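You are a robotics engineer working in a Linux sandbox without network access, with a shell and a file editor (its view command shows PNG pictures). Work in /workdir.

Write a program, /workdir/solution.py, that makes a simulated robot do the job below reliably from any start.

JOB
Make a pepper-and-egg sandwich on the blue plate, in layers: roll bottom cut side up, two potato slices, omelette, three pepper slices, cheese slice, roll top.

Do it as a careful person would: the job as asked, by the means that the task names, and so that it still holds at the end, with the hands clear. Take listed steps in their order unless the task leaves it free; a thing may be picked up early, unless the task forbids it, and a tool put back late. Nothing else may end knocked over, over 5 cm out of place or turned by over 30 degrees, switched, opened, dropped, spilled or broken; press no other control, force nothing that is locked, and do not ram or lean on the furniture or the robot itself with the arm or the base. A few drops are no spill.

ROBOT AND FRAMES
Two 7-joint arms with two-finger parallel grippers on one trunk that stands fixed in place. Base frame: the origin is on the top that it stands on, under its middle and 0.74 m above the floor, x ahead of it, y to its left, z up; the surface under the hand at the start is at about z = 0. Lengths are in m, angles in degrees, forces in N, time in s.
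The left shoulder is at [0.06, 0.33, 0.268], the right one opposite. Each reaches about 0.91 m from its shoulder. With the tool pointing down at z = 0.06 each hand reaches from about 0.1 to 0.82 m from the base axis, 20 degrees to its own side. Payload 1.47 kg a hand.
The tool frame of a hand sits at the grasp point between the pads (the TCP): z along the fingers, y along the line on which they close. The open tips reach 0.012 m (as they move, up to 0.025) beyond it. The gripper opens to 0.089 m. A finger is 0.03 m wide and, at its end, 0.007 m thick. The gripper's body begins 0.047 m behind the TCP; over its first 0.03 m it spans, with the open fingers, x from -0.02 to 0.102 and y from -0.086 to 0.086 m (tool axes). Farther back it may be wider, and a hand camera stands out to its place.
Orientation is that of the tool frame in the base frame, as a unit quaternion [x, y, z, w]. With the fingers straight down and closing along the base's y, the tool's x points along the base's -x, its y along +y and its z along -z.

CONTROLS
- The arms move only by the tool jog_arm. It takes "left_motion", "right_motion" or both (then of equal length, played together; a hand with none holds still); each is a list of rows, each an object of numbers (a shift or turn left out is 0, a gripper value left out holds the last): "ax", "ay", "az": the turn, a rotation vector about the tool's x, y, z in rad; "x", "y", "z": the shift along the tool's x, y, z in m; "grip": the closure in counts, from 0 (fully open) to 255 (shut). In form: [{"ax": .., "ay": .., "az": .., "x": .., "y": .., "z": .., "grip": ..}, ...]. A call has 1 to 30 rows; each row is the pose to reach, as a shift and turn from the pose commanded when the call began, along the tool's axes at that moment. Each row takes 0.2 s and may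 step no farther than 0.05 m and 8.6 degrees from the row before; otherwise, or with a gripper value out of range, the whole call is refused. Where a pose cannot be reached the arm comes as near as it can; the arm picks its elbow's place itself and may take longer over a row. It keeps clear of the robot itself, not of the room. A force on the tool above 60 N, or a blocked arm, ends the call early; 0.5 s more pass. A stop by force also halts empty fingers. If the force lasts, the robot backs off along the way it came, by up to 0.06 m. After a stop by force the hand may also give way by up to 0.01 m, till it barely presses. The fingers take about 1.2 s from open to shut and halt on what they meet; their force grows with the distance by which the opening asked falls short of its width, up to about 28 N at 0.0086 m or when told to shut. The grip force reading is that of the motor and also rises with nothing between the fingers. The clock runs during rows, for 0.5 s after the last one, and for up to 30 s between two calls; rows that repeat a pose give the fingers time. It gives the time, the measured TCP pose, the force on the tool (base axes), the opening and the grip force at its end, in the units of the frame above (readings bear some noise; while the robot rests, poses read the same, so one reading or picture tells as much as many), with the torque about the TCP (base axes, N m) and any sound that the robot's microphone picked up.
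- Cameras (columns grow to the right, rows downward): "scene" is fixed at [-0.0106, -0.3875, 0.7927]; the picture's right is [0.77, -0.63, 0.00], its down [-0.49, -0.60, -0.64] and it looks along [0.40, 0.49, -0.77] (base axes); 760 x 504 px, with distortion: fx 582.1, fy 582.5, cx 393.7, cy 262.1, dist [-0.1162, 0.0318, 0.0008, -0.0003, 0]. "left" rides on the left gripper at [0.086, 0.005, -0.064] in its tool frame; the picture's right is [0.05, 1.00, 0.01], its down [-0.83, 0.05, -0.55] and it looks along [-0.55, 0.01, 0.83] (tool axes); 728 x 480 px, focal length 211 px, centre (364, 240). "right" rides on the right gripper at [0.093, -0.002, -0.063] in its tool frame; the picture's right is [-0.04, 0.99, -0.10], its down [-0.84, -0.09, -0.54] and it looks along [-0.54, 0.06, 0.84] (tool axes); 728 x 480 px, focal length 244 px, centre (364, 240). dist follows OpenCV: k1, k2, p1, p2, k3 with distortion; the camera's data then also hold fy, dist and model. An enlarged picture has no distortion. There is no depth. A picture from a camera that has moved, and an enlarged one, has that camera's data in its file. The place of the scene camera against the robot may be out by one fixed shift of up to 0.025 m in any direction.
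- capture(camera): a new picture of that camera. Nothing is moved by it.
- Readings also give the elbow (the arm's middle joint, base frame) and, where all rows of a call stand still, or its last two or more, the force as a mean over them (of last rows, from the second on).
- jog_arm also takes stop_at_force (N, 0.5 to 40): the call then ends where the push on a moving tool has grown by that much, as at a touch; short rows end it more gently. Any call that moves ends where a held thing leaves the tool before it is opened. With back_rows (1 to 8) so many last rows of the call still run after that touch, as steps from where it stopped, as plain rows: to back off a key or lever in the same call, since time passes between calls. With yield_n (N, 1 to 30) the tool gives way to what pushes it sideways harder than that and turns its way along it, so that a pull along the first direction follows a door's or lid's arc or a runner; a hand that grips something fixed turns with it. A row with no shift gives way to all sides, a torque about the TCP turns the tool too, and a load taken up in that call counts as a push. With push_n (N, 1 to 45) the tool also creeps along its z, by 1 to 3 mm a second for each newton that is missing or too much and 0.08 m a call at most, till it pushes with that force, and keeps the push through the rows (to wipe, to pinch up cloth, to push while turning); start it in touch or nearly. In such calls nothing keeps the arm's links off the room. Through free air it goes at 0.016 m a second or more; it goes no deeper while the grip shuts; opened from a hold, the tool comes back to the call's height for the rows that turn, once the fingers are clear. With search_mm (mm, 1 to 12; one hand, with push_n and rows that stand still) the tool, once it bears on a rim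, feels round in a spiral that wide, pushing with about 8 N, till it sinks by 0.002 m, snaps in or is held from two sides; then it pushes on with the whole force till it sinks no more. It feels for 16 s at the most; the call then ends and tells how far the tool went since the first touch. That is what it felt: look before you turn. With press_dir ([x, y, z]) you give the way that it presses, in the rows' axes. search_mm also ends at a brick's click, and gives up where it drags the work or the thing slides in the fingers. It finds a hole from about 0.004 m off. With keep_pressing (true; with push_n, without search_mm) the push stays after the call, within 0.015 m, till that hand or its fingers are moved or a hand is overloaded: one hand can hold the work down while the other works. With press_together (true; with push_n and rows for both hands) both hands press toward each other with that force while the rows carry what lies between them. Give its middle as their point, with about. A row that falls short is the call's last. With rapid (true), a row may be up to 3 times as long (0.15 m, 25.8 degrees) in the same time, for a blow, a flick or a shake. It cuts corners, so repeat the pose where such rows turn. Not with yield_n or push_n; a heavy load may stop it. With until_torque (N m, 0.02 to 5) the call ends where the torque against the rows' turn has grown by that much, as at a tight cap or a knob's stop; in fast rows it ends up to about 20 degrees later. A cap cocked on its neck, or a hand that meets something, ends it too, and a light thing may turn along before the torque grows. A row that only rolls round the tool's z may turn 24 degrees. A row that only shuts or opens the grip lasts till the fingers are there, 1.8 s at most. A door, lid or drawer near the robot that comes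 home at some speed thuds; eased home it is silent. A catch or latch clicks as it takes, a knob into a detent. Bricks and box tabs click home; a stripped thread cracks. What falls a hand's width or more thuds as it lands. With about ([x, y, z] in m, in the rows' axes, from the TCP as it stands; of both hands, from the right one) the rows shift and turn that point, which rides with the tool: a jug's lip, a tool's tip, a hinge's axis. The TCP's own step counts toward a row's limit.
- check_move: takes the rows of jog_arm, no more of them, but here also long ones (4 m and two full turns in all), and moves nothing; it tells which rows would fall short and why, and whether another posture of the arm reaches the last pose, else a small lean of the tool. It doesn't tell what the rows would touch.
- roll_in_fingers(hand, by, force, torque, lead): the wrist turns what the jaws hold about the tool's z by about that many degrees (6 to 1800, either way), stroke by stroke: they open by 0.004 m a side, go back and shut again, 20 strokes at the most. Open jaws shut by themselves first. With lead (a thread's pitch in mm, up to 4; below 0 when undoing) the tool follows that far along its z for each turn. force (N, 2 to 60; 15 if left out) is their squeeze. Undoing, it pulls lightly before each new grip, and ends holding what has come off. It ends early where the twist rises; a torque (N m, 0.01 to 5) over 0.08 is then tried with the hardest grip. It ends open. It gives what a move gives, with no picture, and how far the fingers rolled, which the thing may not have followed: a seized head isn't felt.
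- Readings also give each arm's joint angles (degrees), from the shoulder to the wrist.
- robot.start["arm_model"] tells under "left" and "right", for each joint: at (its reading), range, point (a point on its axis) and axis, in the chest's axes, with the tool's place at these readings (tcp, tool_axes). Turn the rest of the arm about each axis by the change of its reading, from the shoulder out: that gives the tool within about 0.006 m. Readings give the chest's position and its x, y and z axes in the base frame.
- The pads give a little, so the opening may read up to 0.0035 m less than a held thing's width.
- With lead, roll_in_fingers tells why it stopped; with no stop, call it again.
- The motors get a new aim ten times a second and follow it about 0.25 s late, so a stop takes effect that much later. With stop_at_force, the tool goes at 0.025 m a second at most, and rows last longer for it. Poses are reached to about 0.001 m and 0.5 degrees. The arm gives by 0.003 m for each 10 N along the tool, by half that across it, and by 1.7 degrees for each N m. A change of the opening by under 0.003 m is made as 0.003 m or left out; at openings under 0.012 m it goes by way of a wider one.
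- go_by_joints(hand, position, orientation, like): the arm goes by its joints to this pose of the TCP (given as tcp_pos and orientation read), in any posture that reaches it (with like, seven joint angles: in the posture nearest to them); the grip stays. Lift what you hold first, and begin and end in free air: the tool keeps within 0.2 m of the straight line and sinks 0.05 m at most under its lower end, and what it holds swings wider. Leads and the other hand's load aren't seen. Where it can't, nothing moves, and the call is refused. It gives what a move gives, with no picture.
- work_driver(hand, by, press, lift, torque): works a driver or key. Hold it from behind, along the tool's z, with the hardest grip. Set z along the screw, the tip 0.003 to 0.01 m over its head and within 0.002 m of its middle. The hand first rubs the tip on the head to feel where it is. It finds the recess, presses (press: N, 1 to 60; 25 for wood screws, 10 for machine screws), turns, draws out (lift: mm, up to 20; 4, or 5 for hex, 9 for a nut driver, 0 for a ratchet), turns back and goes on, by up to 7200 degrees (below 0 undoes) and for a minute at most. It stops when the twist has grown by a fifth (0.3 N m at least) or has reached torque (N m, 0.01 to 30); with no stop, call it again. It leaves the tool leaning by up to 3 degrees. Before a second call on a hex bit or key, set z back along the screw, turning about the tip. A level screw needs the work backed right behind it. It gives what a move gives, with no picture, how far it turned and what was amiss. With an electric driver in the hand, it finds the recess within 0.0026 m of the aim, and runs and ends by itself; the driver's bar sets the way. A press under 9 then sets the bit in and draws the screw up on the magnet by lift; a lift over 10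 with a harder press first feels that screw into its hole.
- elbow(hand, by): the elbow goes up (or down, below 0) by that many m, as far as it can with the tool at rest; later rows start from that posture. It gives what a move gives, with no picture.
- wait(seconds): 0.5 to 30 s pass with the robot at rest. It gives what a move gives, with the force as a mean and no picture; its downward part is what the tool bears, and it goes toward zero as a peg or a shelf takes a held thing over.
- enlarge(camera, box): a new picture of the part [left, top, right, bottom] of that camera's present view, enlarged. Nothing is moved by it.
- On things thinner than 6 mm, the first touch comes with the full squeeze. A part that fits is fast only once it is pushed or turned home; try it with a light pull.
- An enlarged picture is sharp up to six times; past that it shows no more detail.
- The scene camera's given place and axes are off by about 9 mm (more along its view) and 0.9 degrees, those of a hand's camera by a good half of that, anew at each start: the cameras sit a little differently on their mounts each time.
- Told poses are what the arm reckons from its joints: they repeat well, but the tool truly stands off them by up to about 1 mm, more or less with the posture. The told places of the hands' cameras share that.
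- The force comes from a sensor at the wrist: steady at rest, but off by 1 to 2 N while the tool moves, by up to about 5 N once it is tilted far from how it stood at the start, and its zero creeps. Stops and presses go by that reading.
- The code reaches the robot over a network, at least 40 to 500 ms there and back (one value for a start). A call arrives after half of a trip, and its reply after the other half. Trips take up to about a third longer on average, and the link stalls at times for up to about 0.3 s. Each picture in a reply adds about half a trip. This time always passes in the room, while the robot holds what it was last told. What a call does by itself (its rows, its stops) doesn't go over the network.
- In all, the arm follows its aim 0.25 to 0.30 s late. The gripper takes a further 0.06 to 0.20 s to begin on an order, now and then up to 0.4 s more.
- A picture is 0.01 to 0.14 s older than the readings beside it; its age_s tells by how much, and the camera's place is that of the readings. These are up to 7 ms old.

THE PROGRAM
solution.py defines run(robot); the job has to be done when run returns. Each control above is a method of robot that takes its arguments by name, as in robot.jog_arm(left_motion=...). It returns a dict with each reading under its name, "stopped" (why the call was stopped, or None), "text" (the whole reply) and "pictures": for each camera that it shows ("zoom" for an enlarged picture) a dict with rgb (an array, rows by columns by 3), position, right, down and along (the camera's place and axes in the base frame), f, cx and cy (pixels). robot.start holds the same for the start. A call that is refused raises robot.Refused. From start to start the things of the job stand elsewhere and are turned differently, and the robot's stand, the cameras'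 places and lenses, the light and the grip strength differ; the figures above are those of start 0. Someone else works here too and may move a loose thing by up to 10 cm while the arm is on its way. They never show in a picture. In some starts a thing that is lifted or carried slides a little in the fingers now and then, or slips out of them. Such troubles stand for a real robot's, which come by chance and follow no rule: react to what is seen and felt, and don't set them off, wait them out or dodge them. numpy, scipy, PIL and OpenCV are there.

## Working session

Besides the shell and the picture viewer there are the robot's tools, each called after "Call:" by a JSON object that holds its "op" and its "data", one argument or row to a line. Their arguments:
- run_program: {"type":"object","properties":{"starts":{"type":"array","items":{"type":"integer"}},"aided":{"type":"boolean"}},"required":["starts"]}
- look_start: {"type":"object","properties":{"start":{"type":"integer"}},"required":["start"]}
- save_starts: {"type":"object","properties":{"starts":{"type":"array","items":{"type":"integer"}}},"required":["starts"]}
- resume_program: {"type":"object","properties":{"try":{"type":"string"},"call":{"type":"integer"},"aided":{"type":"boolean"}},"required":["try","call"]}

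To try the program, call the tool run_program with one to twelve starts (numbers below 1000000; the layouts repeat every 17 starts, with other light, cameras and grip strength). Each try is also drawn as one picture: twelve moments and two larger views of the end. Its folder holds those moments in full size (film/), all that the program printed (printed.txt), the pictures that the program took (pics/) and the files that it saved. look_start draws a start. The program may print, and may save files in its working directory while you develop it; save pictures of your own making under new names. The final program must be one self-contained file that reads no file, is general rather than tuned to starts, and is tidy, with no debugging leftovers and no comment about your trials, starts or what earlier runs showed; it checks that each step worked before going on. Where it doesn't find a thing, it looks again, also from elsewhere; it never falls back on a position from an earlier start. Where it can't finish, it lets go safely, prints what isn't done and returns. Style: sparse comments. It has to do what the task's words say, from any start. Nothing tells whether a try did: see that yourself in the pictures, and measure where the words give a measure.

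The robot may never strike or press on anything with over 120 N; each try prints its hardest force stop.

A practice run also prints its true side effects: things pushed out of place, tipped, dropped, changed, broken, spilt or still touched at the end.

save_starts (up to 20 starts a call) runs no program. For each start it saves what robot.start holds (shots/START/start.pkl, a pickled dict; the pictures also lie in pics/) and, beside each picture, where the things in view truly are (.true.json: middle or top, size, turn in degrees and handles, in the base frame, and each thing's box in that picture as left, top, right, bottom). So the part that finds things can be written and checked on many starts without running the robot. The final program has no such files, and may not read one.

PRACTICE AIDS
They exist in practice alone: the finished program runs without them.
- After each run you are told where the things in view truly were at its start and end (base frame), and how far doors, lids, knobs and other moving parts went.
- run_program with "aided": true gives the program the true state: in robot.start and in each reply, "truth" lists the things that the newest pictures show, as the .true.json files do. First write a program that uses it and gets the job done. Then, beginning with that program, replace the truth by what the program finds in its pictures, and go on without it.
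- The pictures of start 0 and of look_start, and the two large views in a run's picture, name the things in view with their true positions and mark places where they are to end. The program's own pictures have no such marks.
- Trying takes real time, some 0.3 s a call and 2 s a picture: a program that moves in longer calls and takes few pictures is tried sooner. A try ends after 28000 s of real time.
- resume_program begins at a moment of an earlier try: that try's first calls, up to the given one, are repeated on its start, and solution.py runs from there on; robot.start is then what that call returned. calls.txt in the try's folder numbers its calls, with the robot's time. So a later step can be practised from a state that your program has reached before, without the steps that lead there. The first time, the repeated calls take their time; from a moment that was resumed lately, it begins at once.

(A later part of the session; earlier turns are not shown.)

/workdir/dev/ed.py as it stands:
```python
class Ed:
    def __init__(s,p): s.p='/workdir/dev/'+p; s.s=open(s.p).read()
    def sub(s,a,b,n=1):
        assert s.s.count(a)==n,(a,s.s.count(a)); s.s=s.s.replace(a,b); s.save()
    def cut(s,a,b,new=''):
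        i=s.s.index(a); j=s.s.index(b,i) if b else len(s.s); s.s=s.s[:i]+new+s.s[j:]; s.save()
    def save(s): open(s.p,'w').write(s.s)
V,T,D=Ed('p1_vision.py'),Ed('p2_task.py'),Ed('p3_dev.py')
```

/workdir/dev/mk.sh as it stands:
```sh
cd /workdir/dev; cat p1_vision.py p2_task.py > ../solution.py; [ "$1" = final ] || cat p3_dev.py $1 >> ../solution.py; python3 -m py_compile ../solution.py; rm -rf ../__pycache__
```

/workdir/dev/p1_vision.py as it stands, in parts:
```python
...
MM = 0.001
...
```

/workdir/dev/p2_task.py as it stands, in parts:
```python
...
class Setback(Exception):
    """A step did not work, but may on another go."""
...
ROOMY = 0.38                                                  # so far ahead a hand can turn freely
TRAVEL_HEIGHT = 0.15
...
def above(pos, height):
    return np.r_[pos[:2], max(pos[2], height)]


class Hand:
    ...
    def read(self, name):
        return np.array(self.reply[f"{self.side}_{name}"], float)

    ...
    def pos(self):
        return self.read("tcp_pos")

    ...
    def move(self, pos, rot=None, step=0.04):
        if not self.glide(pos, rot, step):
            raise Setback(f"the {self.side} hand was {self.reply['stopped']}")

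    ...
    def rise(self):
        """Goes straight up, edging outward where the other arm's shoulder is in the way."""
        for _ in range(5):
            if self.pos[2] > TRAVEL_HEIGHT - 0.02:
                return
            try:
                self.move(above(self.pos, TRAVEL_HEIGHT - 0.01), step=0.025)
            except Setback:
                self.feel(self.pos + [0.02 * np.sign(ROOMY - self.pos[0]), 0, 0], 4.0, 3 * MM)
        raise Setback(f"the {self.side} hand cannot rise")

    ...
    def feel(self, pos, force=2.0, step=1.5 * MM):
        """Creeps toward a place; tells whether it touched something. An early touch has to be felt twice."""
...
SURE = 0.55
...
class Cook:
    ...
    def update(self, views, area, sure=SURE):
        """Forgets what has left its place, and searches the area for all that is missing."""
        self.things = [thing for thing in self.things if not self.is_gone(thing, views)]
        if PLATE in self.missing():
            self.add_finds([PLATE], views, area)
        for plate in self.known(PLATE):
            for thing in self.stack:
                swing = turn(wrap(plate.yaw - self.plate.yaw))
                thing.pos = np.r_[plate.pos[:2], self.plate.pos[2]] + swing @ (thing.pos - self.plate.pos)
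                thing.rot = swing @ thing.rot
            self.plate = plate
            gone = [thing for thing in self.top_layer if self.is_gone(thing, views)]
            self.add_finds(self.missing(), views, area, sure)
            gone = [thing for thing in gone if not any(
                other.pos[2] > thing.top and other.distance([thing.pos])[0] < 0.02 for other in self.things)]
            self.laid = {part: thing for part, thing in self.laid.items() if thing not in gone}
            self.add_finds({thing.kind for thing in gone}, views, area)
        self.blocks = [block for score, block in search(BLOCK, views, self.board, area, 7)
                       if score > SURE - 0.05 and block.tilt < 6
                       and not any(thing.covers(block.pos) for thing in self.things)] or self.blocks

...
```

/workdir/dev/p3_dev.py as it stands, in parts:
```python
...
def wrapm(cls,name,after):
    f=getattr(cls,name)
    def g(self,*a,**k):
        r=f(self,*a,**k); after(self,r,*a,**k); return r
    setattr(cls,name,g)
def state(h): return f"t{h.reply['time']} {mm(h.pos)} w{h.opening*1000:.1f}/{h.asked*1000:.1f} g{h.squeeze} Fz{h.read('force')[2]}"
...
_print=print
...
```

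View /workdir/runs/098_start714009/film.png

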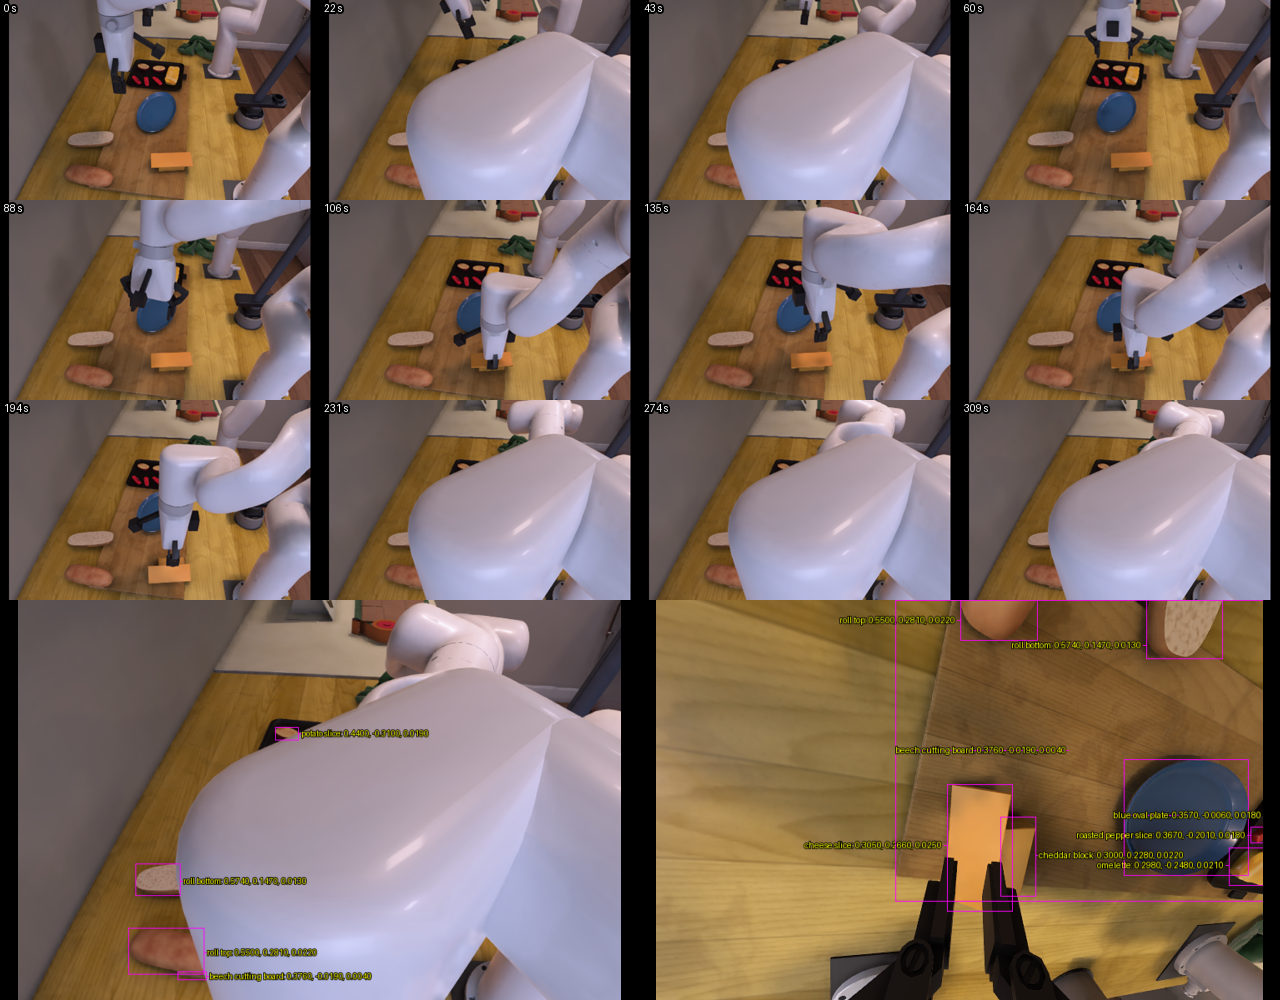

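```bash
cd /workdir/dev; python3 - <<'E'
from ed import *
T.cut('''        """Goes straight up, edging outward''','''        raise Setback(f"the {self.side} hand cannot rise")''','''        """Goes straight up, edging toward the middle where the arm is at its limit or near the other one."""
        for _ in range(5):
            if self.pos[2] > TRAVEL_HEIGHT - 0.02:
                return
            try:
                self.move(above(self.pos, TRAVEL_HEIGHT - 0.01), step=0.025)
            except Setback:
                with suppress(OutOfReach):
                    self.feel(self.pos + 0.02 * np.sign([ROOMY - self.pos[0], -self.pos[1], 0]), 4.0, 3 * MM)
''')
T.sub('''                       if score > SURE - 0.05 and block.tilt < 6
''','''                       if score > SURE - 0.05 and block.tilt < 6 and abs(block.foot - self.board) < 6 * MM
''')
E
cat > x25.py <<'E'


def _run(robot):
    h=Hand(robot,'right')
    wrapm(Hand,'jog',lambda s,r,rows,**k:_print(r,state(s),s.read('joint angles'),s.reply['text'][:260].replace('\n',' ')))
    try: h.rise()
    except Setback as e: _print(e)
    raise SystemExit
E
cd ..; bash dev/mk.sh x25.py; grep -n ' 28[0-2]\.' runs/098_start714011/calls.txt; grep -n ' 29[1-5]\.' runs/098_start714009/calls.txt
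```

```text
152:152 280.3 s jog_arm
153:153 281.4 s wait
154:154 282.6 s wait
153:153 291.9 s jog_arm
154:154 293.1 s jog_arm
155:155 294.2 s wait
156:156 295.2 s wait
```

Call:
{"op": "resume_program", "data": {
  "try": "098_start714011",
  "call": 153,
  "aided": true
}}

```text
start 714011: the program ran to its end; ended at 291 s after 6 calls; force stops 0; side effects: none; picture: runs/099_start714011/film.png
truly, at the start (base frame, m): roll bottom middle [0.514, 0.186, 0.008], turned -19.0 degrees; potato slice middle [0.312, -0.172, 0.013], turned 41.0 degrees; potato slice middle [0.231, -0.199, 0.013], turned -121.0 degrees; omelette middle [0.393, -0.241, 0.015], turned 96.0 degrees; roasted pepper slice middle [0.309, -0.312, 0.012], turned 49.0 degrees; roasted pepper slice middle [0.276, -0.278, 0.012], turned 83.0 degrees; roasted pepper slice middle [0.227, -0.278, 0.012], turned -55.0 degrees; cheese slice middle [0.254, 0.257, 0.032], turned 86.0 degrees; roll top middle [0.343, 0.247, 0.017], turned 90.0 degrees; blue oval plate middle [0.315, 0.039, 0.012], turned -79.0 degrees; beech cutting board middle [0.33, -0.004, -0.002], turned -92.0 degrees; black griddle middle [0.322, -0.245, 0.01], turned -93.0 degrees; cheddar block middle [0.253, 0.259, 0.017], turned 93.0 degrees
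truly, at the end (base frame, m): roll bottom middle [0.514, 0.186, 0.008], turned -19.0 degrees; potato slice middle [0.312, -0.172, 0.013], turned 41.0 degrees; potato slice middle [0.231, -0.199, 0.013], turned -121.0 degrees; omelette middle [0.393, -0.241, 0.015], turned 96.0 degrees; roasted pepper slice middle [0.309, -0.312, 0.012], turned 49.0 degrees; roasted pepper slice middle [0.276, -0.278, 0.012], turned 83.0 degrees; roasted pepper slice middle [0.227, -0.278, 0.012], turned -55.0 degrees; cheese slice middle [0.184, 0.198, 0.003], turned -92.0 degrees; roll top middle [0.343, 0.247, 0.017], turned 90.0 degrees; blue oval plate middle [0.315, 0.039, 0.012], turned -79.0 degrees; cheddar block middle [0.253, 0.259, 0.017], turned 93.0 degrees; beech cutting board middle [0.33, -0.004, -0.002], turned -92.0 degrees; black griddle middle [0.322, -0.245, 0.01], turned -93.0 degrees
True t282.7 [175.2 197.2 59.2] w15.5/15.5 g0.2 Fz-0.3 [ 79.   27.2  10.  114.4 -55.2  48.8 -87.5] time: 282.7 left_tcp_pos: [0.3295, 0.5398, 0.2712] left_orientation: [0.82, -0.572, 0.0, -0.003] left_force: [-0.3, -0.2, -0.1] left_torque: [0.04, -0.06, 0.0] left_gripper_width: 0.0888 left_gripper_force: 0.0 left_joint angles: [-28.4, -27.1, -7.9, 135.4, -3
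True t285.4 [195.3 176.9 60.2] w15.5/15.5 g0.1 Fz-0.2 [ 76.8  24.2   9.1 119.1 -56.9  46.  -87.5] time: 285.4 left_tcp_pos: [0.3295, 0.5398, 0.2712] left_orientation: [0.82, -0.572, 0.0, -0.003] left_force: [-0.4, -0.2, 0.0] left_torque: [0.04, -0.07, 0.0] left_gripper_width: 0.0888 left_gripper_force: 0.1 left_joint angles: [-28.4, -27.1, -7.9, 135.4, -3.
True t286.6 [195.2 176.6 75.6] w15.5/15.5 g0.0 Fz-0.1 [ 76.3  22.2   9.8 119.3 -55.3  47.2 -89.4] time: 286.6 left_tcp_pos: [0.3295, 0.5398, 0.2712] left_orientation: [0.82, -0.572, 0.0, -0.003] left_force: [-0.3, -0.1, -0.2] left_torque: [0.02, -0.05, 0.0] left_gripper_width: 0.0888 left_gripper_force: 0.0 left_joint angles: [-28.4, -27.1, -7.9, 135.4, -3
True t289.2 [215.7 157.5 75.5] w15.5/15.5 g0.1 Fz-0.1 [ 74.1  19.5   8.7 123.3 -56.9  44.4 -89.8] time: 289.2 left_tcp_pos: [0.3295, 0.5398, 0.2712] left_orientation: [0.82, -0.572, 0.0, -0.003] left_force: [-0.3, -0.2, -0.2] left_torque: [0.03, -0.05, 0.0] left_gripper_width: 0.0888 left_gripper_force: 0.1 left_joint angles: [-28.4, -27.1, -7.9, 135.4, -3
True t291.1 [215.0 157.5 140.5] w15.5/15.5 g0.1 Fz-0.2 [ 72.7  11.6  11.3 122.9 -49.5  49.6 -98.5] time: 291.1 left_tcp_pos: [0.3295, 0.5398, 0.2712] left_orientation: [0.82, -0.572, 0.0, -0.003] left_force: [-0.3, -0.1, -0.3] left_torque: [0.02, -0.06, 0.0] left_gripper_width: 0.0888 left_gripper_force: 0.0 left_joint angles: [-28.4, -27.1, -7.9, 135.4, -3
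```

Call:
{"op": "resume_program", "data": {
  "try": "098_start714009",
  "call": 155,
  "aided": true
}}

```text
start 714009: the program ran to its end; ended at 300 s after 4 calls; force stops 0; side effects: none; picture: runs/100_start714009/film.png
truly, at the start (base frame, m): roll bottom middle [0.574, 0.147, 0.013], turned -176.0 degrees; potato slice middle [0.363, -0.298, 0.019], turned -179.0 degrees; potato slice middle [0.44, -0.31, 0.019], turned -26.0 degrees; omelette middle [0.298, -0.248, 0.021], turned -98.0 degrees; roasted pepper slice middle [0.367, -0.201, 0.018], turned -54.0 degrees; roasted pepper slice middle [0.414, -0.192, 0.018], turned -79.0 degrees; roasted pepper slice middle [0.46, -0.199, 0.018], turned 125.0 degrees; cheese slice middle [0.3, 0.225, 0.038], turned -174.0 degrees; roll top middle [0.55, 0.281, 0.022], turned -11.0 degrees; blue oval plate middle [0.357, -0.006, 0.018], turned -105.0 degrees; black griddle middle [0.364, -0.255, 0.016], turned 84.0 degrees; cheddar block middle [0.3, 0.231, 0.022], turned -173.0 degrees; beech cutting board middle [0.376, -0.019, 0.004], turned -94.0 degrees
truly, at the end (base frame, m): roll bottom middle [0.574, 0.147, 0.013], turned -176.0 degrees; potato slice middle [0.363, -0.298, 0.019], turned -179.0 degrees; potato slice middle [0.44, -0.31, 0.019], turned -26.0 degrees; omelette middle [0.298, -0.248, 0.021], turned -98.0 degrees; roasted pepper slice middle [0.367, -0.201, 0.018], turned -54.0 degrees; roasted pepper slice middle [0.414, -0.192, 0.018], turned -79.0 degrees; roasted pepper slice middle [0.46, -0.199, 0.018], turned 125.0 degrees; cheese slice middle [0.305, 0.266, 0.025], turned 7.0 degrees; roll top middle [0.55, 0.281, 0.022], turned -11.0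 degrees; blue oval plate middle [0.357, -0.006, 0.018], turned -105.0 degrees; cheddar block middle [0.3, 0.228, 0.022], turned -173.0 degrees; beech cutting board middle [0.376, -0.019, 0.004], turned -94.0 degrees
True t295.6 [306.7 301.5 95.8] w15.9/15.9 g0.1 Fz-0.5 [ 77.5  73.1 -15.8  23.8  -0.5  93.7  62.8] time: 295.6 left_tcp_pos: [0.329, 0.5404, 0.2688] left_orientation: [0.819, -0.574, 0.0, 0.0] left_force: [0.6, 0.3, 0.4] left_torque: [-0.04, 0.08, 0.0] left_gripper_width: 0.0884 left_gripper_force: 0.1 left_joint angles: [-25.3, -27.0, -10.7, 135.4, -5.1, 7
True t298.2 [326.9 281.2 95.9] w15.9/15.9 g0.1 Fz-0.7 [ 79.7  61.7 -18.6  46.    0.4  83.2  60.5] time: 298.2 left_tcp_pos: [0.329, 0.5404, 0.2688] left_orientation: [0.819, -0.574, 0.0, 0.0] left_force: [0.6, 0.3, 0.4] left_torque: [-0.04, 0.1, 0.01] left_gripper_width: 0.0884 left_gripper_force: 0.1 left_joint angles: [-25.2, -27.0, -10.7, 135.4, -5.1, 7
True t299.6 [326.8 281.4 140.0] w15.9/15.9 g0.1 Fz-0.2 [ 78.6  61.5 -18.5  38.8   0.1  90.2  59.6] time: 299.6 left_tcp_pos: [0.329, 0.5404, 0.2688] left_orientation: [0.819, -0.574, 0.0, 0.0] left_force: [0.6, 0.3, 0.5] left_torque: [-0.04, 0.08, 0.01] left_gripper_width: 0.0884 left_gripper_force: 0.1 left_joint angles: [-25.2, -27.0, -10.7, 135.4, -5.1,
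```

```bash
cd /workdir; bash dev/mk.sh x23.py
```

```text
(no output)
```

Call:
{"op": "run_program", "data": {
  "starts": [714009,714011],
  "aided": true
}}

```text
start 714009: the program ran to its end; ended at 735 s after 391 calls; force stops 0; side effects: sub cheese is still touched; picture: runs/101_start714009/film.png
truly, at the start (base frame, m): roll bottom middle [0.574, 0.147, 0.013], turned -176.0 degrees; potato slice middle [0.363, -0.298, 0.019], turned -179.0 degrees; potato slice middle [0.44, -0.31, 0.019], turned -26.0 degrees; omelette middle [0.298, -0.248, 0.021], turned -98.0 degrees; roasted pepper slice middle [0.367, -0.201, 0.018], turned -54.0 degrees; roasted pepper slice middle [0.414, -0.192, 0.018], turned -79.0 degrees; roasted pepper slice middle [0.46, -0.199, 0.018], turned 125.0 degrees; cheese slice middle [0.3, 0.225, 0.038], turned -174.0 degrees; roll top middle [0.55, 0.281, 0.022], turned -11.0 degrees; blue oval plate middle [0.357, -0.006, 0.018], turned -105.0 degrees; black griddle middle [0.364, -0.255, 0.016], turned 84.0 degrees; cheddar block middle [0.3, 0.231, 0.022], turned -173.0 degrees; beech cutting board middle [0.376, -0.019, 0.004], turned -94.0 degrees
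truly, at the end (base frame, m): roll bottom middle [0.574, 0.147, 0.013], turned -176.0 degrees; potato slice middle [0.363, -0.298, 0.019], turned -179.0 degrees; potato slice middle [0.44, -0.31, 0.019], turned -26.0 degrees; roasted pepper slice middle [0.367, -0.201, 0.018], turned -54.0 degrees; roasted pepper slice middle [0.414, -0.192, 0.018], turned -79.0 degrees; roasted pepper slice middle [0.46, -0.199, 0.018], turned 125.0 degrees; cheese slice middle [0.311, 0.143, 0.09], turned 9.0 degrees; roll top middle [0.55, 0.281, 0.022], turned -11.0 degrees; blue oval plate middle [0.357, -0.006, 0.018], turned -105.0 degrees; cheddar block middle [0.302, 0.212, 0.022], turned -174.0 degrees; beech cutting board middle [0.376, -0.019, 0.004], turned -94.0 degrees; napkin middle [0.157, -0.539, 0.015], its own corners [[0.205, -0.511, -0.001], [0.252, -0.587, -0.001], [0.153, -0.607, -0.001], [0.078, -0.412, -0.001]], 33% lying open; black griddle middle [0.364, -0.255, 0.016], turned 84.0 degrees
1 tilt 35 z 17 in 2 in 3 in 4 in 5 OK block 18 mm -1 deg tilt 0
2 tilt 32 z 16 in 1 in 1 fingers 1 OK block 1 mm 0 deg tilt 0
3 tilt 0 z 3 in 0 OK block 0 mm 0 deg tilt 0

start 714011: the program ran to its end; ended at 763 s after 418 calls; force stops 0; side effects: sub cheese is still touched; picture: runs/101_start714011/film.png
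truly, at the start (base frame, m): roll bottom middle [0.514, 0.186, 0.008], turned -19.0 degrees; potato slice middle [0.312, -0.172, 0.013], turned 41.0 degrees; potato slice middle [0.231, -0.199, 0.013], turned -121.0 degrees; omelette middle [0.393, -0.241, 0.015], turned 96.0 degrees; roasted pepper slice middle [0.309, -0.312, 0.012], turned 49.0 degrees; roasted pepper slice middle [0.276, -0.278, 0.012], turned 83.0 degrees; roasted pepper slice middle [0.227, -0.278, 0.012], turned -55.0 degrees; cheese slice middle [0.254, 0.257, 0.032], turned 86.0 degrees; roll top middle [0.343, 0.247, 0.017], turned 90.0 degrees; blue oval plate middle [0.315, 0.039, 0.012], turned -79.0 degrees; beech cutting board middle [0.33, -0.004, -0.002], turned -92.0 degrees; black griddle middle [0.322, -0.245, 0.01], turned -93.0 degrees; cheddar block middle [0.253, 0.259, 0.017], turned 93.0 degrees
truly, at the end (base frame, m): roll bottom middle [0.514, 0.186, 0.008], turned -19.0 degrees; potato slice middle [0.312, -0.172, 0.013], turned 41.0 degrees; potato slice middle [0.231, -0.199, 0.013], turned -121.0 degrees; omelette middle [0.393, -0.241, 0.015], turned 96.0 degrees; roasted pepper slice middle [0.309, -0.312, 0.012], turned 49.0 degrees; roasted pepper slice middle [0.276, -0.278, 0.012], turned 83.0 degrees; roasted pepper slice middle [0.227, -0.278, 0.012], turned -55.0 degrees; cheese slice middle [0.181, 0.181, 0.084], turned -92.0 degrees; roll top middle [0.35, 0.247, 0.017], turned 94.0 degrees; blue oval plate middle [0.315, 0.039, 0.012], turned -79.0 degrees; cheddar block middle [0.252, 0.258, 0.017], turned 95.0 degrees; beech cutting board middle [0.33, -0.004, -0.002], turned -92.0 degrees; napkin middle [0.167, -0.565, 0.009], its own corners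 [[0.214, -0.535, -0.007], [0.266, -0.608, -0.007], [0.168, -0.634, -0.007], [0.081, -0.444, -0.007]], 33% lying open; black griddle middle [0.322, -0.245, 0.01], turned -93.0 degrees
1 tilt 15 z -3 in 0 OK block 0 mm 0 deg tilt 0
2 tilt 33 z 15 in 1 in 2 OK block 2 mm 1 deg tilt 0
3 tilt 35 z 16 in 1 in 1 in 1 fingers 1 OK block 1 mm 1 deg tilt 0
```

```bash
cd /workdir; bash dev/mk.sh x24.py
```

```text
(no output)
```

Call:
{"op": "run_program", "data": {
  "starts": [714003,714009,714012],
  "aided": true
}}

```text
start 714003: the program ran to its end; ended at 434 s after 208 calls; force stops 0; side effects: sub roll top is still touched; picture: runs/102_start714003/film.png
truly, at the start (base frame, m): roll bottom middle [0.398, 0.196, 0.016], turned 91.0 degrees; potato slice middle [0.371, -0.256, 0.017], turned 105.0 degrees; potato slice middle [0.443, -0.268, 0.017], turned -19.0 degrees; omelette middle [0.279, -0.233, 0.019], turned 90.0 degrees; roasted pepper slice middle [0.331, -0.16, 0.015], turned -76.0 degrees; roasted pepper slice middle [0.385, -0.179, 0.015], turned -89.0 degrees; roasted pepper slice middle [0.429, -0.133, 0.015], turned 135.0 degrees; cheese slice middle [0.222, 0.249, 0.035], turned -87.0 degrees; roll top middle [0.307, 0.277, 0.021], turned 111.0 degrees; blue oval plate middle [0.289, 0.052, 0.016], turned -101.0 degrees; black griddle middle [0.343, -0.217, 0.014], turned 104.0 degrees; beech cutting board middle [0.319, 0.016, 0.001], turned -85.0 degrees; cheddar block middle [0.222, 0.252, 0.02], turned 102.0 degrees
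truly, at the end (base frame, m): roll bottom middle [0.398, 0.196, 0.016], turned 91.0 degrees; potato slice middle [0.371, -0.256, 0.017], turned 105.0 degrees; omelette middle [0.279, -0.233, 0.019], turned 90.0 degrees; roasted pepper slice middle [0.331, -0.16, 0.015], turned -76.0 degrees; cheese slice middle [0.291, 0.053, 0.015], turned -100.0 degrees; roll top middle [0.253, 0.243, 0.096], turned 100.0 degrees; blue oval plate middle [0.289, 0.052, 0.016], turned -101.0 degrees; cheddar block middle [0.214, 0.251, 0.02], turned 100.0 degrees; beech cutting board middle [0.319, 0.016, 0.001], turned -85.0 degrees
1 tilt 38 z 31  OK block 4 mm -1 deg tilt 0
2 tilt 28 z 28  OK block 0 mm 0 deg tilt 0
3 tilt 37 z 30  OK block 4 mm -1 deg tilt 0

start 714009: the program ran to its end; ended at 662 s after 370 calls; force stops 0; side effects: sub roll top is still touched; picture: runs/102_start714009/film.png
truly, at the start (base frame, m): roll bottom middle [0.574, 0.147, 0.013], turned -176.0 degrees; potato slice middle [0.363, -0.298, 0.019], turned -179.0 degrees; potato slice middle [0.44, -0.31, 0.019], turned -26.0 degrees; omelette middle [0.298, -0.248, 0.021], turned -98.0 degrees; roasted pepper slice middle [0.367, -0.201, 0.018], turned -54.0 degrees; roasted pepper slice middle [0.414, -0.192, 0.018], turned -79.0 degrees; roasted pepper slice middle [0.46, -0.199, 0.018], turned 125.0 degrees; cheese slice middle [0.3, 0.225, 0.038], turned -174.0 degrees; roll top middle [0.55, 0.281, 0.022], turned -11.0 degrees; blue oval plate middle [0.357, -0.006, 0.018], turned -105.0 degrees; black griddle middle [0.364, -0.255, 0.016], turned 84.0 degrees; cheddar block middle [0.3, 0.231, 0.022], turned -173.0 degrees; beech cutting board middle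 [0.376, -0.019, 0.004], turned -94.0 degrees
truly, at the end (base frame, m): roll bottom middle [0.574, 0.147, 0.013], turned -176.0 degrees; potato slice middle [0.363, -0.298, 0.019], turned -179.0 degrees; potato slice middle [0.44, -0.31, 0.019], turned -26.0 degrees; roasted pepper slice middle [0.367, -0.201, 0.018], turned -54.0 degrees; roasted pepper slice middle [0.414, -0.192, 0.018], turned -79.0 degrees; roasted pepper slice middle [0.46, -0.199, 0.018], turned 125.0 degrees; cheese slice middle [0.358, -0.006, 0.017], turned 76.0 degrees; roll top middle [0.305, 0.177, 0.097], turned 5.0 degrees; blue oval plate middle [0.357, -0.006, 0.018], turned -105.0 degrees; cheddar block middle [0.301, 0.216, 0.022], turned -174.0 degrees; beech cutting board middle [0.376, -0.019, 0.004], turned -94.0 degrees; napkin middle [0.157, -0.539, 0.015], its own corners [[0.205, -0.511, -0.001], [0.252, -0.587, -0.001], [0.153, -0.607, -0.001], [0.078, -0.412, -0.001]], 33% lying open; black griddle middle [0.364, -0.255, 0.016], turned 84.0 degrees
1 tilt 36 z 28 fingers 6 OK block 11 mm -1 deg tilt 0
setup the roll top slipped out of the fingers
2 tilt 34 z 27 fingers 0 fingers 1 fingers 3 OK block 5 mm 0 deg tilt 0
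3 tilt 32 z 26  OK block 2 mm 0 deg tilt 0

start 714012: the program ran to its end; ended at 682 s after 372 calls; force stops 0; side effects: sub roll top is still touched; picture: runs/102_start714012/film.png
truly, at the start (base frame, m): roll bottom middle [0.489, 0.071, 0.008], turned 96.0 degrees; potato slice middle [0.295, -0.342, 0.015], turned -78.0 degrees; potato slice middle [0.37, -0.341, 0.015], turned -88.0 degrees; omelette middle [0.225, -0.268, 0.017], turned -88.0 degrees; roasted pepper slice middle [0.295, -0.217, 0.014], turned -78.0 degrees; roasted pepper slice middle [0.349, -0.186, 0.014], turned -110.0 degrees; roasted pepper slice middle [0.38, -0.235, 0.014], turned -92.0 degrees; cheese slice middle [0.224, 0.213, 0.033], turned 12.0 degrees; roll top middle [0.402, 0.28, 0.019], turned -64.0 degrees; blue oval plate middle [0.297, -0.009, 0.014], turned -85.0 degrees; black griddle middle [0.291, -0.26, 0.012], turned 87.0 degrees; beech cutting board middle [0.314, -0.03, -0.001], turned -91.0 degrees; cheddar block middle [0.226, 0.216, 0.018], turned 18.0 degrees
truly, at the end (base frame, m): roll bottom middle [0.489, 0.071, 0.008], turned 96.0 degrees; potato slice middle [0.37, -0.341, 0.015], turned -88.0 degrees; omelette middle [0.225, -0.268, 0.017], turned -88.0 degrees; roasted pepper slice middle [0.349, -0.186, 0.014], turned -110.0 degrees; roasted pepper slice middle [0.38, -0.236, 0.014], turned -92.0 degrees; cheese slice middle [0.297, -0.009, 0.013], turned 96.0 degrees; roll top middle [0.219, 0.175, 0.098], turned -162.0 degrees; blue oval plate middle [0.297, -0.009, 0.014], turned -85.0 degrees; cheddar block middle [0.227, 0.215, 0.018], turned 19.0 degrees; beech cutting board middle [0.314, -0.03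, -0.001], turned -91.0 degrees
1 tilt 32 z 27  OK block 1 mm 0 deg tilt 0
2 tilt 34 z 27 N way 2 0.061] 2 N way 2 N way 1 N way 1 OK block 1 mm 0 deg tilt 0
3 tilt 33 z 27  OK block 2 mm 1 deg tilt 0
```

```bash
cd /workdir; bash dev/mk.sh final; awk 'length>120' solution.py | wc -l; grep -n -e 'note(' -e truth -e 'open(' -e pickle solution.py; python3 -m pyflakes solution.py 2>&1 | head; wc -l solution.py; cp solution.py dev/final_103.txt; cp dev/p1_vision.py dev/p1_v103.txt; cp dev/p2_task.py dev/p2_v103.txt
```

```text
0
python3.13: No module named pyflakes
1260 solution.py
```

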